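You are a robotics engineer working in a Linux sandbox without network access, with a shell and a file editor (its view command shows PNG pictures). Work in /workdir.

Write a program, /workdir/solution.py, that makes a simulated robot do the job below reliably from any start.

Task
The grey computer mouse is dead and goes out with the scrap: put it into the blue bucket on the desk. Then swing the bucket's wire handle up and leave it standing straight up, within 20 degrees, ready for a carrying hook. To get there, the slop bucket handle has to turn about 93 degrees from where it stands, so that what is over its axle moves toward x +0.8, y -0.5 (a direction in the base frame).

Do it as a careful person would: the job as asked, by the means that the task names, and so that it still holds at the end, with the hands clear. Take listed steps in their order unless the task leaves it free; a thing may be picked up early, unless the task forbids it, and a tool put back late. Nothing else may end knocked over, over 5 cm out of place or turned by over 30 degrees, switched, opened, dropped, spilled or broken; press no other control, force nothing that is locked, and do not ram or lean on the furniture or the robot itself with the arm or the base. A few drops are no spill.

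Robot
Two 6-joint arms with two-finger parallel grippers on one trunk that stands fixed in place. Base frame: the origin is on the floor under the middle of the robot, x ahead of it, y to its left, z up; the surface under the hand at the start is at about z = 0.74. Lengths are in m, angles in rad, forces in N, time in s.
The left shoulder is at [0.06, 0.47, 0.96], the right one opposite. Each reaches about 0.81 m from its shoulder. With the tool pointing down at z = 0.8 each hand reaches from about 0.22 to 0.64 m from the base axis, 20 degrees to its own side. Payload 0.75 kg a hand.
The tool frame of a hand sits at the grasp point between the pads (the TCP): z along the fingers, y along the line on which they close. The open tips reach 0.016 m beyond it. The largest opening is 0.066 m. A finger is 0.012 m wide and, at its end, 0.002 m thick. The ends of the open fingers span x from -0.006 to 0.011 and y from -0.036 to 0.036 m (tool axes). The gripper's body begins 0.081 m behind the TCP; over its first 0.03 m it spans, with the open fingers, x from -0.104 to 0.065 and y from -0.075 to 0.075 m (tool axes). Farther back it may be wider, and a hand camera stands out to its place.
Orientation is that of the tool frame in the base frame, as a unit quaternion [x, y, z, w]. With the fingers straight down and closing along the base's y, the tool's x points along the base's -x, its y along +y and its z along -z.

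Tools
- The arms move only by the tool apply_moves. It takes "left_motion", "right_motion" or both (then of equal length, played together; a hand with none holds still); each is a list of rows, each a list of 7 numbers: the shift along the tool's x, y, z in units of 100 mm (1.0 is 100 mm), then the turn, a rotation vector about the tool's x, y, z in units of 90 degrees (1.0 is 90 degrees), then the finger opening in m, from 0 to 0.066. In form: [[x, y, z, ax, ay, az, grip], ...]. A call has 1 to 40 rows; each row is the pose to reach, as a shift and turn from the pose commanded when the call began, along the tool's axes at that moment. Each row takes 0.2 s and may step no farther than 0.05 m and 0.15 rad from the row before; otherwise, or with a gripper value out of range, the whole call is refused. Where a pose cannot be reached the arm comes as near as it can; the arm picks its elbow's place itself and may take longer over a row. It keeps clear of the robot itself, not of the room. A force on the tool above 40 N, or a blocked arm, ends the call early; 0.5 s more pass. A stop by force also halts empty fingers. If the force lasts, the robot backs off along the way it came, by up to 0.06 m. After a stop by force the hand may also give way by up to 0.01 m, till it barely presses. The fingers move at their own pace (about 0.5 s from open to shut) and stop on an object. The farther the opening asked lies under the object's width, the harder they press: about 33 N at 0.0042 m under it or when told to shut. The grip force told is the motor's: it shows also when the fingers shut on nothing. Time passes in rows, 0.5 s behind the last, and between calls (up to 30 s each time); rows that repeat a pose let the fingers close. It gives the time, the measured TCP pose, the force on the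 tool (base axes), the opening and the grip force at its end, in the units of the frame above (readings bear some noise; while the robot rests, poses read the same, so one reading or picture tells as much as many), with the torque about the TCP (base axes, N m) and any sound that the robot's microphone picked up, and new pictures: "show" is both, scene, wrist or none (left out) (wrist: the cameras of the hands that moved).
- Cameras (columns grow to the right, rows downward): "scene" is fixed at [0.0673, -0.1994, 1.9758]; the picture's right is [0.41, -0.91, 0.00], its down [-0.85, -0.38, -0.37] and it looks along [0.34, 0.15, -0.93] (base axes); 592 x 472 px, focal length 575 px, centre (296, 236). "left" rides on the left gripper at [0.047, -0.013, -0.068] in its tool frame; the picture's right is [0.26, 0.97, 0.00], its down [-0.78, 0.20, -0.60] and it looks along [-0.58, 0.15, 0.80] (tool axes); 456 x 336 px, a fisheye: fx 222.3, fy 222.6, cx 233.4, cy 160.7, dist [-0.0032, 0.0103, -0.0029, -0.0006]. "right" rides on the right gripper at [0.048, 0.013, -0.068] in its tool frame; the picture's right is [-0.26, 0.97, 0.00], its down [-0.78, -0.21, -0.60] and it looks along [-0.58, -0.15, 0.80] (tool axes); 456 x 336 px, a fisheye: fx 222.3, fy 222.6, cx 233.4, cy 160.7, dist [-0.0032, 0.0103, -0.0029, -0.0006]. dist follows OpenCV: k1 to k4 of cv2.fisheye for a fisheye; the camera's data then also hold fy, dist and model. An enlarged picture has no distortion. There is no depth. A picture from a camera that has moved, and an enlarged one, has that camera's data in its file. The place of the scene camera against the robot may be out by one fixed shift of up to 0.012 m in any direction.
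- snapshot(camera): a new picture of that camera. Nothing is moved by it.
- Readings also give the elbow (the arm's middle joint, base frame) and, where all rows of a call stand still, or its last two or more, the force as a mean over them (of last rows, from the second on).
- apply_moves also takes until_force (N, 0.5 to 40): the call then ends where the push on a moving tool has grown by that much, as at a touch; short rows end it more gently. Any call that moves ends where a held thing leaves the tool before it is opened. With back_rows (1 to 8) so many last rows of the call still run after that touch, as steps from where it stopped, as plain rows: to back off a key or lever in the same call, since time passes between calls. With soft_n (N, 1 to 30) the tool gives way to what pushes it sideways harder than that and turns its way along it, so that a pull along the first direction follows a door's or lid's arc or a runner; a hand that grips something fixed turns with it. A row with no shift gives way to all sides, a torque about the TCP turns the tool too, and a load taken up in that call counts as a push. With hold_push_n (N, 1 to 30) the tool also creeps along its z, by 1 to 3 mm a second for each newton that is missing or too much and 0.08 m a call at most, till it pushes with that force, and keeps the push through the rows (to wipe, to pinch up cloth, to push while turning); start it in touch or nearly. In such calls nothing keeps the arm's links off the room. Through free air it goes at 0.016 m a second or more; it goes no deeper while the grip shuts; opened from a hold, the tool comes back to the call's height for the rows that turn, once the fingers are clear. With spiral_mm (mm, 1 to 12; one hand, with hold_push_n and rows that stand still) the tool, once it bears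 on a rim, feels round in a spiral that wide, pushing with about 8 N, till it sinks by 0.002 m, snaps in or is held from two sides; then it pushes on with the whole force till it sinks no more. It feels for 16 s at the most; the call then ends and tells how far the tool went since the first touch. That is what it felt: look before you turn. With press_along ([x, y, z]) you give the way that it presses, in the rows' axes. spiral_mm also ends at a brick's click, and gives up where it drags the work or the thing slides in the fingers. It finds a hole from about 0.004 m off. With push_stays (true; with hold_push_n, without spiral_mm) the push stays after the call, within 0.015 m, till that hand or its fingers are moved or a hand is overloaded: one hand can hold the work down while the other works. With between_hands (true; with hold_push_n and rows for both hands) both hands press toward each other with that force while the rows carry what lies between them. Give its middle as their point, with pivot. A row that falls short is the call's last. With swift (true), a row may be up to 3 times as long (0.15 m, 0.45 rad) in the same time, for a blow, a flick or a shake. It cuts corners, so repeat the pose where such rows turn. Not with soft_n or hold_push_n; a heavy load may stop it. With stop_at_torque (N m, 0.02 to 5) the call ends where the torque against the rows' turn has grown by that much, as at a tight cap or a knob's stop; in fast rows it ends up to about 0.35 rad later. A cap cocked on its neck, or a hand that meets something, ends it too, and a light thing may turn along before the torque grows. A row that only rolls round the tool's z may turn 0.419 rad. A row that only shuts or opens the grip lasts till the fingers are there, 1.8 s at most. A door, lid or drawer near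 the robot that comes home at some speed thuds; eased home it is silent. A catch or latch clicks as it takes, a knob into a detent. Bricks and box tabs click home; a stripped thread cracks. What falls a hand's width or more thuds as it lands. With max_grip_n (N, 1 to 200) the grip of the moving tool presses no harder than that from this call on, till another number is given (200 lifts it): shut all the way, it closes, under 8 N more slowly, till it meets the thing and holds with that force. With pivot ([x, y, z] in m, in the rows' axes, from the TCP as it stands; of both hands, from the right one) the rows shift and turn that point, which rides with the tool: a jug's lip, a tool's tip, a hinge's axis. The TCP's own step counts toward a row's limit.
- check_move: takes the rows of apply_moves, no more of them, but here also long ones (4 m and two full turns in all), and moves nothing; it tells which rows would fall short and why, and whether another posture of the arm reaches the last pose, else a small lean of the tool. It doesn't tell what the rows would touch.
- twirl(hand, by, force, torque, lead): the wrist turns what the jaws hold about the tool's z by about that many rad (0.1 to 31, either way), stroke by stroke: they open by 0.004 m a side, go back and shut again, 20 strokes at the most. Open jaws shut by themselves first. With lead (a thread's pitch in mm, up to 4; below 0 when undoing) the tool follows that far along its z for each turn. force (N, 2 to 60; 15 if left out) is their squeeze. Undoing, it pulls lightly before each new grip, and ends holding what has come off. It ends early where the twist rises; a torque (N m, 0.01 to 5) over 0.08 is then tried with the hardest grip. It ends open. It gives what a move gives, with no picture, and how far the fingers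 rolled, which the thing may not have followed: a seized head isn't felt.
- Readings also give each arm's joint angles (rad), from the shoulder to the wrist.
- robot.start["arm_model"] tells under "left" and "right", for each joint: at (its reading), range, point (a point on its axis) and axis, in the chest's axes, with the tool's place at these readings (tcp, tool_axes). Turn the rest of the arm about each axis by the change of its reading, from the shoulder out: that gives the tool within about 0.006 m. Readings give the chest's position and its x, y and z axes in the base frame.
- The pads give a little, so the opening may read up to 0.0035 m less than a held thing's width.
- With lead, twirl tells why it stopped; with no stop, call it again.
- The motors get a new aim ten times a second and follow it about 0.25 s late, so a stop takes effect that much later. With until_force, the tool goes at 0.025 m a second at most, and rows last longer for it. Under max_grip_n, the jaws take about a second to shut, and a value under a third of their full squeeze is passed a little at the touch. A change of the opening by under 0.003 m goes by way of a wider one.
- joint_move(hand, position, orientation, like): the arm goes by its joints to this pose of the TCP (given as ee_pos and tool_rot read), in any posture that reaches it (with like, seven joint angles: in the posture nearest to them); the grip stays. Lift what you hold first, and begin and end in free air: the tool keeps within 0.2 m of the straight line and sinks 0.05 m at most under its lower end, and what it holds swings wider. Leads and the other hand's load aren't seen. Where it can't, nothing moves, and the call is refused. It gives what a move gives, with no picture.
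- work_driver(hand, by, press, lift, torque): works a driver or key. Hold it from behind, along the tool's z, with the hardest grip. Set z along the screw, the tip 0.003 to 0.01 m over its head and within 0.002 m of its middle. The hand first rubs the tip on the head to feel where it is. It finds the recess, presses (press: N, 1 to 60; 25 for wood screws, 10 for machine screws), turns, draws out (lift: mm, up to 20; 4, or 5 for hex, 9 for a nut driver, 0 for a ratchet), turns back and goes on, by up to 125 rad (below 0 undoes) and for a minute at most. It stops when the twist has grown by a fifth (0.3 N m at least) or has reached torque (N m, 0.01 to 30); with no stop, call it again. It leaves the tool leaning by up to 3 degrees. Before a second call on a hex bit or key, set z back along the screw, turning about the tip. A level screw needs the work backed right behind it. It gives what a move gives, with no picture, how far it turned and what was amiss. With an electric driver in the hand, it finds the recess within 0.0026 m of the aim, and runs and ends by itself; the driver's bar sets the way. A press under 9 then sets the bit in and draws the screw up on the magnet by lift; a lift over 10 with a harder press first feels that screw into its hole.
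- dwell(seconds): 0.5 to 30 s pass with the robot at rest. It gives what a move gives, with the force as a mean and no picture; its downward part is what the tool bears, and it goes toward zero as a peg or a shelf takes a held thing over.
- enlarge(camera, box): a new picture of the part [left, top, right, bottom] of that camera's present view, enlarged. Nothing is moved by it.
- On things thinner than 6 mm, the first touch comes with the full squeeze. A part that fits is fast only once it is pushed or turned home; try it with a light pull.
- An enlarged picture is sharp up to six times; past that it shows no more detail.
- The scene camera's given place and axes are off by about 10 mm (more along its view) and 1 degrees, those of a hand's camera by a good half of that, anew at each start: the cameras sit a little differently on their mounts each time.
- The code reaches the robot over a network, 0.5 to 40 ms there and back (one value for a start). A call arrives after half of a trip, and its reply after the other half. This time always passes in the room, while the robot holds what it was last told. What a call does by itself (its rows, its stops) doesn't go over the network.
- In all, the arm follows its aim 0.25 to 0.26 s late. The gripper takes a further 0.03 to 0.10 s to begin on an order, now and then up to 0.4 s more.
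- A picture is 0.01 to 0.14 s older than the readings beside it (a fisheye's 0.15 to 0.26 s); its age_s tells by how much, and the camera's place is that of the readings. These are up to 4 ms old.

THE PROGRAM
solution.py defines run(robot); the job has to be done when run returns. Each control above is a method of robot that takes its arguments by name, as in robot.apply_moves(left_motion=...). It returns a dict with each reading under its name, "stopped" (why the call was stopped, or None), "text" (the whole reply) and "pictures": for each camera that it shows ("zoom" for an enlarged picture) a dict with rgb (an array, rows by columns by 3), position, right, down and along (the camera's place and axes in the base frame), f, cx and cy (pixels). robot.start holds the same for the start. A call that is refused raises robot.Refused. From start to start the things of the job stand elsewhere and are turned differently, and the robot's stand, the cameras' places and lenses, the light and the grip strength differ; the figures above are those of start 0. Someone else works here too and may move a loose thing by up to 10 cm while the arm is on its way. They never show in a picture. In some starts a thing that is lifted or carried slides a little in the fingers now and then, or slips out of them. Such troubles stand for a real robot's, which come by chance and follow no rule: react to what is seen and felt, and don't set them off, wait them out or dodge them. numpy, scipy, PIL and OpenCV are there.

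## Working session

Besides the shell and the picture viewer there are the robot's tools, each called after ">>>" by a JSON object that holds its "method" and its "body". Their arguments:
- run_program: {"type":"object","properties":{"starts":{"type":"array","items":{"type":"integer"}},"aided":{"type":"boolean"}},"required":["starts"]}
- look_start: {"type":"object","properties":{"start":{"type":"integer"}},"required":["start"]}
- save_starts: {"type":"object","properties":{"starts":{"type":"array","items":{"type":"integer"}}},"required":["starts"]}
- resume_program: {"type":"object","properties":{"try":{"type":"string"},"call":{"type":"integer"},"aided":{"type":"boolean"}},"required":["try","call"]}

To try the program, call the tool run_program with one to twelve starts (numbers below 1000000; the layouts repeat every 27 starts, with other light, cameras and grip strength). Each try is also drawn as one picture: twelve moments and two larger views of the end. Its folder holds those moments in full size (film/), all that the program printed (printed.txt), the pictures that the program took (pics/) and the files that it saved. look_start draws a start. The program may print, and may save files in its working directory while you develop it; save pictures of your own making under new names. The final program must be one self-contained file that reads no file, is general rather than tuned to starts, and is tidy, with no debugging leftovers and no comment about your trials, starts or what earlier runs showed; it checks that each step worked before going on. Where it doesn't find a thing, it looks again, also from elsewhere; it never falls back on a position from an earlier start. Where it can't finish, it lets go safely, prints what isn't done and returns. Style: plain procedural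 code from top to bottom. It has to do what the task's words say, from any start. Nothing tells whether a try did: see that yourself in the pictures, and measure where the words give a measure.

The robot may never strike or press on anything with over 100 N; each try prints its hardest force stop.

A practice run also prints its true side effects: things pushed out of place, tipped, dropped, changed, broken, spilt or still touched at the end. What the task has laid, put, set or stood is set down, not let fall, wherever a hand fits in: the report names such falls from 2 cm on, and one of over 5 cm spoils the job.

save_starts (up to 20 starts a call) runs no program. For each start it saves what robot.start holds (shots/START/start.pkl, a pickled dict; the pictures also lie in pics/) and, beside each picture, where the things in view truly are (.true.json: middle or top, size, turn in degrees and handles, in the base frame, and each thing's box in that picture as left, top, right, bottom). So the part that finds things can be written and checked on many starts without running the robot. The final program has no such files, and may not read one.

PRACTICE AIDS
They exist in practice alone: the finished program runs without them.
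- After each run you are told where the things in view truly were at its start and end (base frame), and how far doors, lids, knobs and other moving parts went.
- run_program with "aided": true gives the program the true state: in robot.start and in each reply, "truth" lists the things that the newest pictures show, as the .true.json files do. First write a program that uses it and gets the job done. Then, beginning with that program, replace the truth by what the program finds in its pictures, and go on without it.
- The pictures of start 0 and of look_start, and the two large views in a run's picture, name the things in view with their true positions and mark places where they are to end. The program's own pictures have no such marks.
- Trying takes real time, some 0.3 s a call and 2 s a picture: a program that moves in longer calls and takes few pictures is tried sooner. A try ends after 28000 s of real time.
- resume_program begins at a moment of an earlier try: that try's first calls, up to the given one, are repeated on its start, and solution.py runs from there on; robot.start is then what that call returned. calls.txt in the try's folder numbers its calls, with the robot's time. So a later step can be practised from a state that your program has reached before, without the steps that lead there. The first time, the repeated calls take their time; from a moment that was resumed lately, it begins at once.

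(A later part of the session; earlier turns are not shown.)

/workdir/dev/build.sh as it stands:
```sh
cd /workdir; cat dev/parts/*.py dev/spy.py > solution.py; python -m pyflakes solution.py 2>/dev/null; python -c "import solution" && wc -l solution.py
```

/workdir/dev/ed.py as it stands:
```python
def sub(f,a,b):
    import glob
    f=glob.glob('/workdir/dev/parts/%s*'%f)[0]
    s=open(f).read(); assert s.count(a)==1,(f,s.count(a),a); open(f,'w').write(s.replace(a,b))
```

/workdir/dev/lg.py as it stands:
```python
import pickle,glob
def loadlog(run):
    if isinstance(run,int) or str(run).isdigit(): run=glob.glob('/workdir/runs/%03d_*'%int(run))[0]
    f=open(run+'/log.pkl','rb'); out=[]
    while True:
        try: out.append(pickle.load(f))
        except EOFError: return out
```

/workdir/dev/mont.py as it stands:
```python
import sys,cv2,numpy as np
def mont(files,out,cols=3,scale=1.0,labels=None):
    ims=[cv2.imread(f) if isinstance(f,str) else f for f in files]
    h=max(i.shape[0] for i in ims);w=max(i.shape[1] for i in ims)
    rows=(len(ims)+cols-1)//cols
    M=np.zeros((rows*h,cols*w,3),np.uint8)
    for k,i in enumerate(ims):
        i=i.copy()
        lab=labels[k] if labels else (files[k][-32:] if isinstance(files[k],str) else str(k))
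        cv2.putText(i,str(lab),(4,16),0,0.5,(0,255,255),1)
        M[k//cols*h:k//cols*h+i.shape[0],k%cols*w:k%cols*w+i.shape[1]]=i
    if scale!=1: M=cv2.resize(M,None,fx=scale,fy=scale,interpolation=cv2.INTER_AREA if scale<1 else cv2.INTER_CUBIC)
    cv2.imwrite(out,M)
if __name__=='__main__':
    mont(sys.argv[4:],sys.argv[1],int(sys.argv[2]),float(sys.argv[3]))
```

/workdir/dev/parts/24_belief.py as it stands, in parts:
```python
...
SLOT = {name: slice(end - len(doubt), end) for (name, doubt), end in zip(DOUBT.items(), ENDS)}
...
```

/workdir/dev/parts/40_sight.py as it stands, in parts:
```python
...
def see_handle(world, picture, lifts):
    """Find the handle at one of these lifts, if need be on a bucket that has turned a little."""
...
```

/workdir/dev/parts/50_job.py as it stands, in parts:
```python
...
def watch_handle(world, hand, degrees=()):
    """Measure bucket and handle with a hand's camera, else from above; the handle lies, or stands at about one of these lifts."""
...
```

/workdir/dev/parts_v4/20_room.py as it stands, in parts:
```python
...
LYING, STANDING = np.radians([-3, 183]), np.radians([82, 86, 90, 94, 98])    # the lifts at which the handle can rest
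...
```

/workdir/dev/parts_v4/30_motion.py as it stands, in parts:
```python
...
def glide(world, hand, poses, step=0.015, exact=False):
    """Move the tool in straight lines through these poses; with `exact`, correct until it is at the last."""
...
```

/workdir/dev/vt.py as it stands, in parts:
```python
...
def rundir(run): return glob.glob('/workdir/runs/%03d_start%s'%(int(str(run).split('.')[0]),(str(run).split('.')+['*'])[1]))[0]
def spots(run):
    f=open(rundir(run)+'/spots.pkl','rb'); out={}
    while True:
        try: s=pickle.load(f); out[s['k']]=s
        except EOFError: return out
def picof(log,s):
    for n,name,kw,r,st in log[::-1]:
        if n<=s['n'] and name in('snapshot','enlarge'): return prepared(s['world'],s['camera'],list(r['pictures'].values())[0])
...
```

```bash
cd /workdir && cat dev/parts/50_job.py; cat dev/spy.py
```

```text
# ---------------------------------------------------------------- the mouse

def lying(world):
    """The mouse's pose, set level."""
    origin, axes = frame(world, "mouse")
    level = turn(2, bearing(axes[:, 0]))
    return origin + (axes - level) @ PINCH, level


def pass_mouse(world, holder, pose, doubt):
    """Note that the mouse, at this pose, now moves with that hand, or with none."""
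    world["holder"] = holder
    origin, axes = chain(inverse(frame(world, holder)), pose) if holder else pose
    assume(world, "mouse", [*(origin + axes @ PINCH), *Rotation.from_matrix(axes).as_euler("ZXY")], doubt)


def release(world, hand, seat):
    """Open the fingers over a surface of this height."""
    origin, axes = lying(world)
    fingers(world, hand, OPEN)
    pass_mouse(world, None, (origin * [1, 1, 0] + seat * UP, axes), SHIFTED["mouse"])
    world["mouse seen"] = False


def holding(world, hand):
    """Tells whether the mouse is still between the fingers; if not, they open."""
    if world[hand]["width"] < 0.025:
        release(world, hand, MOUSE_SEAT)
    return world["holder"] == hand


def pinch_room(world, hand, tilt, side):
    return np.nan_to_num(pinch_worth(world, hand, lying(world), np.array([tilt]), np.array([side]))[0], nan=-1.0)


def pick(world, hand, tilt, side):
    """Come to the mouse in stages, looking at each, and lift it by its buttons. Tells whether it is held."""
    def target(by):
        return backed(chain(lying(world), hold(tilt, side)), by)

    least = min(pinch_room(world, hand, tilt, side), 0.02) - 0.008
    if not travel(world, hand, posture(hand, *target(STAND_OFF))) or bucket_moved(world):
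        world["mouse seen"] = False
        return False
    for here, there in ((STAND_OFF, 0.035), (0.035, 0.0), (0.0, 0.0)):
        seen = see_mouse(world, look(world, hand))
        off = np.linalg.norm(target(here)[0] - frame(world, hand)[0])
        if not seen or pinch_room(world, hand, tilt, side) < least or off > 0.012 + here / 2:
            back_off(world, hand, STAND_OFF - here)
            return False
        if (here or off > 0.003) and not glide(world, hand, [target(here), target(there)], 0.012, exact=not there):
            back_off(world, hand, 0.06)
            return False
    world["picked at"] = frame(world, hand)
    fingers(world, hand, 0.0)
    pass_mouse(world, hand, frame(world, "mouse"), [0.003, 0.004, 0.003, 0.08, 0.08, 0.08])
    position, axes = target(0.01)
    return holding(world, hand) and glide(world, hand, [(position + 0.02 * UP, axes)], 0.012) and holding(world, hand)


def set_down(world, hand, position, axes):
    """Lay the held mouse on the desk, with the tool at this pose, and see where it lies."""
    if not (travel(world, hand, posture(hand, position + 0.035 * UP, axes)) and holding(world, hand)):
        return
    glide(world, hand, [(position - PRESS * UP, axes)], 0.01)
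    release(world, hand, MOUSE_SEAT)
    back_off(world, hand, STAND_OFF)
    see_mouse(world, look(world, hand))


def put_back(world):
    """Lay a mouse that is still held where it was taken from."""
    hand = world["holder"]
    for _ in range(3):
        if world["holder"] and holding(world, hand):
            set_down(world, hand, *world["picked at"])
    if world["holder"]:
        raise Unfinished("there is no free way to lay the mouse down")


def shove(world, hand, v):
    """Push the mouse out of a tight spot with the fingertips."""
    above = shove_path(lying(world), v)[1][0]
    world["mouse seen"] = False
    park(world, other_hand(hand))
    if not travel(world, hand, posture(hand, *above)) or bucket_moved(world):
        return
    see_mouse(world, look(world, hand))
    moved, poses = shove_path(lying(world), v)
    if np.linalg.norm(poses[0][0] - above[0]) < 0.035:
        fingers(world, hand, 0.03)
        if not glide(world, hand, poses, 0.012):
            back_off(world, hand, 0.06)
        fingers(world, hand, OPEN)
        pass_mouse(world, None, moved, SHIFTED["mouse"])
        see_mouse(world, look(world, hand))


def hoist(world, hand):
    """Raise the held mouse, well inside the desk's edge, as far as there is room. Tells whether that went without trouble."""
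    gap, path = plan_hoist(world, hand)
    return gap < ROOMY or (follow(world, hand, path[1:]) and not bucket_moved(world))


def over_bucket(world, hand):
    """Carry the held mouse over the rim. Gives the postures that lead from there to the floor, or None."""
    for _ in range(6):
        picture = look(world, hand)
        if not holding(world, hand):
            return None
        see_load(world, picture)
        high = frame(world, hand)[0][2] > BUCKET_TOP
        if high and not see_bucket(world, picture):
            find_bucket(world)
        entries = (plan_entry(world, hand, bottom) for bottom in (-PRESS, 0.01, 0.025))
        path = next((path for gap, path in entries if gap > -0.015), None)
        if path is None:
            return None
        close = np.linalg.norm(tool_pose(hand, path[0])[0] - frame(world, hand)[0]) < 0.08
        if (high or hoist(world, hand)) and travel(world, hand, path[0]) and close:
            return path
    return None


def climb(world, hand, path, step):
    """Take a hand back up to the beginning of the path by which it went down."""
    above = np.sum(tool_pose(hand, path[1:])[0][:, 2] > frame(world, hand)[0][2] + 0.005)
    drive(world, hand, path[above::-1], step)


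def lay_in_bucket(world, hand):
    """Lay the held mouse on the bucket's floor and see that it lies there."""
    path = over_bucket(world, hand)
    if path is None:
        return
    if drive(world, hand, path[:-2], 0.025):
        drive(world, hand, path[-2:], 0.01)
    if holding(world, hand) and frame(world, hand)[0][2] < tool_pose(hand, path[-1])[0][2] + 0.03:
        release(world, hand, BUCKET_FLOOR)
        climb(world, hand, path[-6:], 0.015)
        see_mouse(world, look(world, hand))
    climb(world, hand, path, 0.025)


def in_bucket(world):
    return np.hypot(*within(world, "bucket", frame(world, "mouse")[0])[:2]) < FOOT_RADIUS - 0.015


def move_mouse(world):
    """Take the mouse one step on: out of a tight spot, into the reach of the arm at the bucket, or into the bucket."""
    hand, tilt, side, place = plan_pick(world)
    room = pinch_room(world, hand, tilt, side)
    push = plan_shove(world) if room < ROOMY else None
    if push:
        return shove(world, *push)
    if room < -0.015:
        raise Unfinished("the mouse lies where no hand can take it")
    park(world, other_hand(hand))
    if pick(world, hand, tilt, side):
        if place:
            set_down(world, hand, *chain(place, hold(tilt, side)))
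        else:
            lay_in_bucket(world, hand)
    put_back(world)


def scrap_mouse(world):
    for _ in range(24):
        if not world["mouse seen"]:
            survey(world)
            find_mouse(world)
        if in_bucket(world):
            return
        move_mouse(world)
    raise Unfinished("the mouse would not go into the bucket")


# ---------------------------------------------------------------- the handle

def lift_of(world):
    """How far the handle is raised from the side on which it lay."""
    lift = world["state"][SLOT["handle"]][0]
    return np.pi - lift if world["handle side"] else lift


def watch_handle(world, hand, degrees=()):
    """Measure bucket and handle with a hand's camera, else from above; the handle lies, or stands at about one of these lifts."""
    lifts = np.r_[LYING[0], np.radians(degrees)]
    for camera, around in ((hand, None), ("scene", frame(world, "handle")[0])):
        picture = look(world, camera, around, 0.2)
        world["cover"] = loosened(loosened(world["cover"], "bucket", [0.003, 0.003, 0.02]), "handle", [0.2 * (len(degrees) > 1)])
        see_bucket(world, picture, close=camera == hand)
        if see_handle(world, picture, np.pi - lifts if world["handle side"] else lifts):
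            return True
    return False


def scoop(world, hand, stance, deeper):
    """Slip a fingertip under the lying handle and lift it past the rim. Tells whether the handle came along."""
    def pose(rise, by=0.0):
        return backed(scoop_pose(world, stance, rise, deeper), by)

    if not travel(world, hand, posture(hand, *pose(0.0, STAND_OFF))) or bucket_moved(world) or not watch_handle(world, hand):
        return False
    if np.linalg.norm(pose(0.0, STAND_OFF)[0] - frame(world, hand)[0]) > 0.045:
        return False
    lifted = (glide(world, hand, [pose(0.0, 0.04), pose(0.0)], 0.012, exact=True) and watch_handle(world, hand, [2])
              and glide(world, hand, [pose(0.0)], exact=True) and glide(world, hand, [pose(0.8), pose(1.0)], 0.008)
              and watch_handle(world, hand, range(2, 35, 5)) and lift_of(world) > np.radians(8))
    if not lifted:
        back_off(world, hand, 0.06)
    return lifted


def sweep(world, hand, low, high):
    """Push the handle most of the way up, in stages. Tells whether it came along and the bucket stayed."""
    stood = frame(world, "bucket")[0]
    poses = [sweep_pose(world, low, high, share) for share in np.linspace(0, 0.8, 8)]
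    for stage in (poses[:4], poses[4:]):
        if not (glide(world, hand, stage, 0.012) and watch_handle(world, hand, range(30, 100, 5))):
            return False
        if lift_of(world) < np.radians(15) or np.linalg.norm(frame(world, "bucket")[0] - stood) > 0.03:
            return False
    return True


def true_up(world, hand, stance):
    """Nudge the handle with either finger till it stands upright."""
    for _ in range(6):
        short = np.pi / 2 - lift_of(world)
        if not np.radians(2.5) < abs(short) < np.radians(45):
            return
        now, then = (pushing_pose(world, lift_of(world) + share * short, stance, float(short < 0)) for share in (0.0, 0.85))
        miss = frame(world, hand)[0] - now[0]
        touching = np.linalg.norm(miss) < 0.02
        if not (glide(world, hand, [(then[0] + touching * miss, then[1])], 0.006) and watch_handle(world, hand, range(60, 121, 5))):
            return


def swing_handle(world, deeper):
    """Take the handle loosely between the open fingers, swing it up and let go of it."""
    world["handle side"] = np.pi * (world["state"][SLOT["handle"]][0] > np.pi / 2)
    worth, hand, low, high = plan_lift(world)
    if worth < -0.1:
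        raise Unfinished("the handle lies where no hand can reach it")
    if not scoop(world, hand, low, deeper):
        return
    if sweep(world, hand, low, high):
        true_up(world, hand, high)
    if lift_of(world) > np.radians(75):
        glide(world, hand, [pushing_pose(world, lift_of(world), high, 0.5)], 0.01)
    back_off(world, hand, 0.06)


def raise_handle(world):
    survey(world)
    for deeper in (0.0, 0.002, 0.004, 0.002, 0.006):
        swing_handle(world, deeper)
        survey(world, np.r_[LYING, STANDING])
        if abs(lift_of(world) - np.pi / 2) < np.radians(14):
            return
    raise Unfinished("the handle would not stay up")


# ---------------------------------------------------------------- the job

def new_world(robot):
    world = {"robot": robot, "state": np.zeros(ENDS[-1]), "cover": np.diag(np.concatenate(list(DOUBT.values())) ** 2),
             "holder": None, "mouse seen": False, "scene camera": camera_pose(robot.start["pictures"]["scene"]),
             **{hand: {"grip": OPEN, "lag": 0.085, "calibrated": False} for hand in HANDS}}
    note(world, robot.start)
    for hand in HANDS:
        rest(world, hand)
        world[hand + " camera"] = chain(inverse(frame(world, hand)), camera_pose(robot.start["pictures"][hand]))
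    world["state"][SLOT["handle"]] = LYING[0]
    return world


def give_up(world):
    """Lay down what is held and take the arms away, as far as that can be done."""
    try:
        put_back(world)
        for hand in HANDS:
            park(world, hand)
    except (Unfinished, world["robot"].Refused) as trouble:
        print(f"The arms are not parked ({trouble}).")


def run(robot):
    world = new_world(robot)
    to_do = ["put the mouse into the bucket", "stand the handle up"]
    try:
        find_desk(world)
        scrap_mouse(world)
        to_do.pop(0)
        raise_handle(world)
    except (Unfinished, robot.Refused) as trouble:
        give_up(world)
        print(f"Not done: {' and '.join(to_do)} ({trouble}).")
        return
    print("The mouse lies in the bucket and the handle stands upright.")


import pickle as _pk, sys as _sys, time as _time, copy as _copy
def wrap(a): return (a+np.pi)%(2*np.pi)-np.pi
class Spy:
    def __init__(s,robot):
        s.r=robot; s.start=robot.start; s.Refused=robot.Refused; s.n=0; s.f=open('log.pkl','wb'); s.t=open('trace.txt','w'); s.s=open('spots.pkl','wb')
        _pk.dump((0,'start',{},robot.start,''),s.f); s.truth={t['name']:t for t in robot.start.get('truth',[])}; s.k=0
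    def say(s,*a):
        with np.printoptions(precision=3,suppress=True,linewidth=200): print(*a,file=s.t,flush=True)
    def __getattr__(s,name):
        fn=getattr(s.r,name)
        def call(**kw):
            st=[];f=_sys._getframe(1)
            while f and f.f_code.co_name!='run':
                if f.f_code.co_name not in ('send','drive','w_','scrap_mouse','raise_handle'): st.append(f.f_code.co_name)
                f=f.f_back
            st='>'.join(st[::-1]); s.n+=1
            try: r=fn(**kw)
            except s.Refused as e:
                s.say(s.n,st,'!! REFUSED',e); raise
            for t in r.get('truth',[]) or []: s.truth[t['name']]=t
            _pk.dump((s.n,name,kw,r,st),s.f); s.f.flush()
            h=kw.get('hand') or ('left' if 'left_motion' in kw else 'right' if 'right_motion' in kw else None)
            extra=[l for l in r['text'].split('\n') if not l.startswith(('time_s','left_','right_','chest','left joints allow','right joints allow','stops so far'))]
            if h: s.say('#%d'%s.n,r['time_s'],st,name if name!='apply_moves' else '',h[0],len(kw.get(h+'_motion',[])),np.array(r[h+'_ee_pos']),'F',np.array(r[h+'_contact_force']).round().astype(int),'w',r[h+'_grip_width'],('!! '+' | '.join(extra)) if extra else '')
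            elif name=='dwell' and any('sound' in l.lower() or 'heard' in l.lower() for l in extra): s.say('#%d'%s.n,st,'!!',extra)
            return r
        return call
def _tv(th):
    o={}
    if 'slop bucket' in th: b=th['slop bucket']; o['bucket']=np.r_[b['centre'][:2],np.radians(b['yaw']-90)]
    if 'grey headphones' in th: o['desk']=np.array(th['grey headphones']['centre'][:2])-[0.52,-0.685]
    if 'slop bucket handle' in th: o['handle']=np.radians([90-th['slop bucket handle']['now']])
    if 'grey mouse' in th: m=th['grey mouse']; o['mouse']=np.r_[m['centre'],np.radians(m['yaw']+90),np.radians(m['tilt'])]
    return o
def _est(world,thing):
    if thing=='mouse':
        o,a=frame(world,'mouse'); return np.r_[o+a@[0,-0.0045,0.019],np.arctan2(a[1,0],a[0,0]),np.arccos(min(1,a[2,2]))]
    return world['state'][SLOT[thing+' camera' if thing in HANDS else thing]]
def _wrap(name,after):
    fn=globals()[name]
    def w_(*a,**k):
        t=_time.process_time(); r=fn(*a,**k); after(r,_time.process_time()-t,*a,**k); return r
    globals()[name]=w_
def _fits(r,t,world,picture,thing,states,reach,cover,count):
    SPY.k+=1; SPY.q=[round(float(f[0]),2) for f in r[:4]]+(['n%d/%d'%(len(r[0][2]['at']),r[0][2]['whole'])] if r else [])
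    _pk.dump(dict(k=SPY.k,n=SPY.n,world=_copy.deepcopy({k:v for k,v in world.items() if k!='robot'}),camera=picture['camera'],thing=thing,states=states if len(states)<100 else None,reach=reach,cover=cover,count=count,found=r[:4],truth=dict(SPY.truth)),SPY.s); SPY.s.flush()
def _spot(r,t,world,picture,thing,*a,**k):
    e=_est(world,thing); tv=_tv(SPY.truth).get(thing)
    SPY.say('   s%d'%SPY.k,picture['camera'],thing,'ok' if r else '?? MISS',SPY.q,e,*(['err',wrap(e-tv)] if tv is not None else []),'%.1fs'%t)
_wrap('fits',_fits); _wrap('spot',_spot)
_wrap('plan_pick',lambda r,t,w:SPY.say('   plan_pick',r[0],'tilt %d side %.1f room %.3f'%(np.degrees(r[1]),r[2],pinch_room(w,*r[:3])),r[3] and r[3][0][:2],'from',_est(w,'mouse')[[0,1,3]]))
_wrap('plan_shove',lambda r,t,w:SPY.say('   plan_shove',r))
_wrap('plan_lift',lambda r,t,w,*a:SPY.say('   plan_lift %.3f'%r[0],r[1],np.degrees(r[2]).round().astype(int),'%.1fs'%t))
_wrap('plan_entry',lambda r,t,w,*a:SPY.say('   plan_entry','%.3f'%r[0],'pitch %.0f'%np.degrees(np.arcsin(chain(tool_pose(a[0],r[1][-1]),load_of(w,a[0]))[1][2,0])),'%.1fs'%t))
_wrap('route',lambda r,t,w,h,g,m:(r is None or t>1) and SPY.say('   route',h,m,'?? NONE' if r is None else len(r),'%.1fs'%t))
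_wrap('travel',lambda r,t,w,h,g:r or SPY.say('   ?? travel failed',h,g))
_wrap('glide',lambda r,t,w,h,*a,**k:r or SPY.say('   ?? glide failed',h))
_wrap('plan_lookout',lambda r,t,w,p:SPY.say('   plan_lookout %.3f'%r[0],r[1],p))
def _drive(r,t,w,h,path,*a):
    e=joints(w,h)-path[-1]; SPY.say('      dq',(e*1000).round().astype(int),'lead',(w[h]['lead']*1000).round().astype(int),'mm',((frame(w,h)[0]-tool_pose(h,path[-1])[0])*1000).round().astype(int),'lev %.2f'%lever(h,path[-1]))
_wrap('drive',_drive)
_run=run
def run(robot):
    global SPY,dbg
    SPY=Spy(robot); dbg=SPY.say
    _run(SPY)
```

```bash
cd /workdir && d=$(ls -d */026_start89* 2>/dev/null || find . -maxdepth 2 -name "026_start89*"); echo $d; sed -n '/#118 /,$p' $d/trace.txt | grep -v "^      dq" | cut -c1-210
```

```text
runs/026_start89
```

```bash
cd /workdir && sed -n '/plan_lift/,$p' runs/026_start89/trace.txt | grep -v "^      dq" | cut -c1-210; ls runs/026_start89
```

```text
   plan_lift -0.014 left [63 31 50  0] 1.5s
#109 197.0 swing_handle>scoop>travel>follow  l 18 [0.38  0.496 1.085] F [-13  -4  -6] w 0.0661 
   s49 scene bucket ok [0.63, 0.62, 0.62, 0.62, 'n157/157'] [ 0.486  0.277 -0.074] err [0.003 0.    0.084] 0.3s
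#112 202.5 swing_handle>scoop>travel>follow  l 18 [0.512 0.463 1.022] F [-15  -5   0] w 0.0661 
   s50 scene bucket ok [0.64, 0.64, 0.64, 0.64, 'n156/156'] [ 0.486  0.277 -0.075] err [ 0.003 -0.     0.082] 0.3s
   s51 left bucket ok [0.81, 0.81, 'n157/186'] [ 0.485  0.275 -0.079] err [ 0.002 -0.002  0.078] 0.1s
   s52 left handle ok [0.45, 0.45, 'n57/124'] [-0.057] err [-0.005] 0.1s
#117 207.6 swing_handle>scoop>glide  l 10 [0.538 0.388 0.995] F [-16  -1   1] w 0.0661 
   s53 left bucket ok [0.82, 0.82, 'n122/187'] [ 0.485  0.273 -0.063] err [ 0.002 -0.004  0.095] 0.1s
   s54 left handle ok [0.53, 0.52, 0.37, 'n61/124'] [-0.06] err [-0.007] 0.1s
#120 210.3 swing_handle>scoop>glide  l 4 [0.538 0.387 0.993] F [18  6 -5] w 0.0661 
#121 211.6 swing_handle>scoop>glide  l 4 [0.537 0.387 0.994] F [17  3 -5] w 0.0661 
#122 214.2 swing_handle>scoop>glide  l 10 [0.533 0.385 1.047] F [ 1  0 -8] w 0.0661 
   s55 left bucket ok [0.8, 0.8, 'n137/181'] [ 0.48   0.27  -0.062] err [ 0.004 -0.004  0.043] 0.1s
   s56 left handle ?? MISS [0.36, 0.36, 0.35, 0.18, 'n41/124'] [-0.06] err [-0.007] 0.2s
   s57 left handle ?? MISS [0.37, 0.36, 0.33, 0.31, 'n58/124'] [-0.06] err [-0.007] 0.3s
   s58 scene bucket ok [0.74, 0.73, 0.73, 0.73, 'n150/156'] [ 0.478  0.271 -0.063] err [ 0.002 -0.003  0.041] 0.2s
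   s59 scene handle ok [0.4, 0.2, 0.18, 0.16, 'n47/124'] [-0.081] err [-0.029] 0.2s
#127 219.2 swing_handle>scoop>back_off><genexpr>>glide  l 7 [0.511 0.437 1.067] F [ 1 -2 -8] w 0.0661 
   s60 scene bucket ok [0.65, 0.65, 0.65, 0.65, 'n147/147'] [ 0.478  0.272 -0.1  ] err [ 0.002 -0.002  0.004] 0.2s
#130 227.7 survey>park>travel>follow  l 33 [0.211 0.56  1.143] F [8 5 9] w 0.0661 
   s61 scene bucket ok [0.72, 0.71, 0.71, 0.71, 'n146/146'] [ 0.478  0.272 -0.1  ] err [ 0.002 -0.002  0.005] 0.2s
   s62 scene handle ?? MISS [0.19, 0.12, 'n23/124'] [-0.052] err [0.] 0.1s
   s63 scene handle ?? MISS [0.24, 0.24, 0.21, 0.13, 'n36/124'] [-0.052] err [0.] 0.2s
   plan_lift -0.011 left [59 31 49  1] 1.5s
#133 235.7 swing_handle>scoop>travel>follow  l 17 [0.372 0.491 1.086] F [-12  -4  -6] w 0.0661 
   s64 scene bucket ok [0.65, 0.65, 0.65, 0.65, 'n158/158'] [ 0.478  0.272 -0.036] err [ 0.002 -0.002  0.068] 0.2s
#136 241.1 swing_handle>scoop>travel>follow  l 18 [0.506 0.454 1.022] F [-12  -4   0] w 0.0661 
   s65 scene bucket ok [0.67, 0.67, 0.67, 0.67, 'n157/157'] [ 0.478  0.272 -0.037] err [ 0.002 -0.002  0.067] 0.2s
   s66 left bucket ok [0.83, 0.83, 'n156/185'] [ 0.477  0.271 -0.042] err [ 0.001 -0.003  0.063] 0.1s
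   s67 left handle ok [0.51, 0.51, 'n61/124'] [-0.059] err [-0.007] 0.1s
#141 246.3 swing_handle>scoop>glide  l 10 [0.531 0.382 0.993] F [-5  0  4] w 0.0661 
   s68 left bucket ok [0.82, 0.82, 'n127/189'] [ 0.477  0.27  -0.028] err [ 0.001 -0.004  0.077] 0.1s
   s69 left handle ok [0.55, 0.55, 0.47, 'n57/124'] [-0.063] err [-0.011] 0.1s
#144 248.9 swing_handle>scoop>glide  l 4 [0.533 0.38  0.996] F [-16  -3   1] w 0.0661 
#145 251.4 swing_handle>scoop>glide  l 10 [0.53  0.379 1.045] F [  1   2 -10] w 0.0661 
   s70 left bucket ok [0.8, 0.8, 'n138/181'] [ 0.473  0.268 -0.038] err [ 0.004 -0.005 -0.003] 0.1s
   s71 left handle ok [0.62, 0.62, 0.53, 0.18, 'n105/124'] [0.505] err [-0.006] 0.2s
#148 256.9 swing_handle>sweep>glide  l 18 [0.478 0.38  1.061] F [  0  -2 -10] w 0.0661 
   s72 left bucket ok [0.75, 0.75, 'n129/181'] [ 0.467  0.268 -0.03 ] err [ 0.005 -0.003 -0.047] 0.1s
   s73 left handle ok [0.52, 0.51, 0.27, 0.27, 'n67/124'] [0.913] err [-0.013] 0.2s
#151 260.8 swing_handle>sweep>glide  l 10 [0.449 0.388 1.056] F [18  4 -2] w 0.0661 
   s74 left bucket ok [0.78, 0.78, 'n123/166'] [0.465 0.268 0.001] err [ 0.003 -0.003 -0.017] 0.1s
   s75 left handle ?? MISS [0.34, 0.33, 0.33, 0.33, 'n28/124'] [0.913] err [-0.339] 0.2s
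   s76 left handle ok [0.41, 0.4, 0.39, 0.34, 'n54/124'] [0.468] err [-0.783] 0.4s
#154 264.5 swing_handle>back_off><genexpr>>glide  l 7 [0.454 0.446 1.07 ] F [-16  -8  -2] w 0.0661 
   s77 scene bucket ok [0.64, 0.63, 0.63, 0.63, 'n142/142'] [ 0.465  0.269 -0.138] err [ 0.003 -0.003 -0.173] 0.2s
#157 270.9 survey>park>travel>follow  l 23 [0.211 0.559 1.141] F [ 7  2 11] w 0.0661 
   s78 scene bucket ok [0.68, 0.68, 0.68, 0.67, 'n141/141'] [ 0.465  0.269 -0.14 ] err [ 0.003 -0.003 -0.175] 0.2s
   s79 scene handle ?? MISS [0.32, 0.3, 'n45/124'] [-0.052] err [0.] 0.1s
   s80 scene handle ok [0.38, 0.17, 0.14, 0.08, 'n44/124'] [-0.081] err [-0.029] 0.1s
   plan_lift -0.005 left [47 51 43 -4] 1.6s
#160 278.8 swing_handle>scoop>travel>follow  l 16 [0.399 0.488 1.089] F [-14  -3  -5] w 0.0661 
   s81 scene bucket ok [0.7, 0.69, 0.69, 0.69, 'n150/150'] [0.465 0.269 0.018] err [ 0.003 -0.003 -0.017] 0.2s
#163 283.4 swing_handle>scoop>travel>follow  l 14 [0.512 0.425 1.03 ] F [-17  -4  -3] w 0.0661 
   s82 scene bucket ok [0.69, 0.69, 0.69, 0.69, 'n148/150'] [0.465 0.269 0.018] err [ 0.003 -0.003 -0.017] 0.3s
   s83 left bucket ok [0.8, 0.8, 'n122/183'] [0.465 0.269 0.017] err [ 0.003 -0.003 -0.018] 0.1s
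   s84 left handle ok [0.44, 0.38, 'n44/124'] [-0.081] err [-0.029] 0.1s
#168 288.5 swing_handle>scoop>glide  l 10 [0.528 0.359 0.986] F [0 2 6] w 0.0661 
   s85 left bucket ok [0.71, 0.71, 'n84/182'] [0.464 0.269 0.017] err [ 0.002 -0.003 -0.018] 0.1s
   s86 left handle ?? MISS [0.34, 0.33, 0.31, 'n30/124'] [-0.081] err [-0.029] 0.1s
   s87 left handle ok [0.38, 0.31, 0.28, 0.27, 'n34/124'] [-0.08] err [-0.027] 0.1s
#171 291.3 swing_handle>scoop>glide  l 4 [0.527 0.359 0.986] F [19  2 -2] w 0.0661 
#172 294.0 swing_handle>scoop>glide  l 11 [0.523 0.359 1.044] F [ 2  2 -8] w 0.0661 
   s88 left bucket ok [0.74, 0.74, 'n97/166'] [0.461 0.266 0.019] err [ 0.003 -0.003 -0.033] 0.1s
   s89 left handle ok [0.67, 0.58, 0.56, 0.53, 'n69/124'] [0.444] err [0.002] 0.2s
#175 298.9 swing_handle>sweep>glide  l 15 [0.478 0.364 1.07 ] F [ 3  0 -7] w 0.0661 
   s90 left bucket ok [0.82, 0.82, 'n100/156'] [0.458 0.264 0.041] err [ 0.003 -0.003 -0.028] 0.1s
   s91 left handle ok [0.58, 0.58, 0.25, 0.22, 'n56/124'] [0.911] err [-0.005] 0.2s
#178 302.6 swing_handle>sweep>glide  l 9 [0.437 0.367 1.077] F [16  5  1] w 0.0661 
   s92 left bucket ok [0.86, 0.86, 'n89/119'] [0.457 0.264 0.069] err [ 0.002 -0.003 -0.001] 0.1s
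   s93 left handle ok [0.38, 0.25, 0.24, 0.15, 'n32/122'] [1.335] err [-0.004] 0.2s
#181 306.1 swing_handle>true_up>glide  l 8 [0.419 0.366 1.074] F [15  5  2] w 0.0661 
   s94 left bucket ok [0.87, 0.87, 'n91/117'] [0.457 0.264 0.064] err [ 0.002 -0.003 -0.006] 0.1s
   s95 left handle ?? MISS [0.28, 0.28, 0.15, 0.13, 'n22/120'] [1.336] err [-0.188] 0.1s
   s96 left handle ?? MISS [0.28, 0.09, 0.05, 0.0, 'n22/120'] [1.336] err [-0.188] 0.3s
   s97 scene bucket ok [0.71, 0.71, 0.71, 0.71, 'n147/157'] [0.457 0.264 0.066] err [ 0.002 -0.003 -0.004] 0.3s
   s98 scene handle ok [0.75, 0.75, 0.74, 0.74, 'n100/124'] [1.524] err [-0.002] 0.2s
#186 310.6 swing_handle>true_up>glide  l 4 [0.415 0.364 1.075] F [17  4  2] w 0.0661 
   s99 left bucket ok [0.88, 0.88, 'n89/117'] [0.457 0.264 0.059] err [ 0.002 -0.003 -0.011] 0.1s
   s100 left handle ?? MISS [0.3, 0.3, 0.13, 0.1, 'n22/118'] [1.524] err [-0.045] 0.2s
   s101 left handle ?? MISS [0.3, 0.13, 0.08, 0.0, 'n23/118'] [1.524] err [-0.045] 0.3s
   s102 scene bucket ok [0.7, 0.7, 0.7, 0.7, 'n145/157'] [0.457 0.264 0.061] err [ 0.002 -0.003 -0.009] 0.2s
   s103 scene handle ok [0.74, 0.74, 0.74, 0.74, 'n97/124'] [1.568] err [-0.002] 0.2s
#191 315.5 swing_handle>glide  l 6 [0.444 0.366 1.075] F [-16  -2  -5] w 0.0661 
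#192 317.4 swing_handle>back_off><genexpr>>glide  l 7 [0.44  0.417 1.104] F [-15  -6  -6] w 0.0661 
   s104 scene bucket ok [0.65, 0.65, 0.65, 0.65, 'n150/150'] [0.457 0.264 0.058] err [ 0.002 -0.003 -0.012] 0.2s
#195 323.0 survey>park>travel>follow  l 19 [0.209 0.56  1.141] F [6 3 8] w 0.0661 
   s105 scene bucket ok [0.7, 0.7, 0.7, 0.7, 'n157/157'] [0.457 0.264 0.058] err [ 0.002 -0.003 -0.012] 0.2s
   s106 scene handle ok [0.76, 0.76, 'n106/124'] [1.57] err [-0.001] 0.1s
calls.txt
film
film.png
log.pkl
pics
printed.txt
solution.py
spots.pkl
trace.txt
```

```bash
cd /workdir && cp -r dev/parts dev/parts_v5 && python3 - <<'EOF'
exec(open('dev/ed.py').read())
sub('50', """    for stage in (poses[:4], poses[4:]):
        if not (glide(world, hand, stage, 0.012) and watch_handle(world, hand, range(30, 100, 5))):""",
"""    for stage, degrees in ((poses[:4], range(30, 80, 5)), (poses[4:], range(60, 100, 5))):
        if not (glide(world, hand, stage, 0.012) and watch_handle(world, hand, degrees)):""")
EOF
cat dev/t5.py | head -60; grep -h "left handle ok\|right handle ok\|scene handle ok" runs/02[2-6]*/trace.txt | awk '{n=split($0,a,"err \\["); e=a[2]+0; if (e>0.08||e<-0.08) print}' | cut -c1-200
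```

```text
# offline regression of handle sightings
exec(open('dev/vt.py').read())
import copy
_f=fits; Q=[]
def fits(*a):
    r=_f(*a); Q.append('%.2f/%d'%(r[0][0],len(r[0][2]['at'])) if r else '-'); return r
for run in sys.argv[1:]:
    S=spots(run); L=loadlog(rundir(run)); out=[]
    for k,s in S.items():
        if s['thing']!='handle' or (run=='16.25' and k>40): continue
        w=copy.deepcopy(s['world']); pic=picof(L,s); Q.clear(); st=[l[4] for l in L if l[0]==s['n']][0]
        tv=np.radians([s['truth']['slop bucket']['yaw']-90,90-s['truth']['slop bucket handle']['now']])
        if 'find_handle' in st: ok=see_turn(w,pic,np.r_[LYING,STANDING]); tag='T'
        else: ok=see_handle(w,pic,s['states'][:,SLOT['handle']][:,0]); tag='w'
        e=np.degrees(wrap(np.r_[w['state'][SLOT['bucket']][2],w['state'][SLOT['handle']]]-tv)).round().astype(int)
        out.append('%d%s%s %s%s%s'%(k,tag,s['camera'][0],'' if ok else 'MISS ',','.join(Q),'' if abs(e).max()<4 else str(e)))
    print(run,' | '.join(out),flush=True)
   s54 left handle ok [0.47, 0.47, 0.46, 0.21, 'n40/110'] [1.515] err [-0.108] 0.2s
   s56 left handle ok [0.45, 0.41, 0.21, 0.21, 'n44/112'] [1.515] err [-0.171] 0.2s
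   s58 left handle ok [0.48, 0.48, 0.47, 0.2, 'n43/110'] [1.515] err [-0.208] 0.2s
   s61 left handle ok [0.45, 0.34, 0.32, 0.3, 'n63/122'] [2.044] err [-1.15] 0.3s
   s76 left handle ok [0.41, 0.4, 0.39, 0.34, 'n54/124'] [0.468] err [-0.783] 0.4s
```

```bash
cd /workdir && bash dev/build.sh && cat > dev/t12.py <<'EOF'
exec(open('dev/vt.py').read())
import copy
run='26.89'
S=spots(run); L=loadlog(rundir(run))
s=S[75]; w=copy.deepcopy(s['world']); pic=picof(L,s)
print(see_handle(w,pic,np.r_[LYING[0],np.radians(range(60,100,5))]), w['state'][SLOT['handle']])
EOF
python3 dev/t12.py
```

```text
1729 solution.py
False [0.9128]
```

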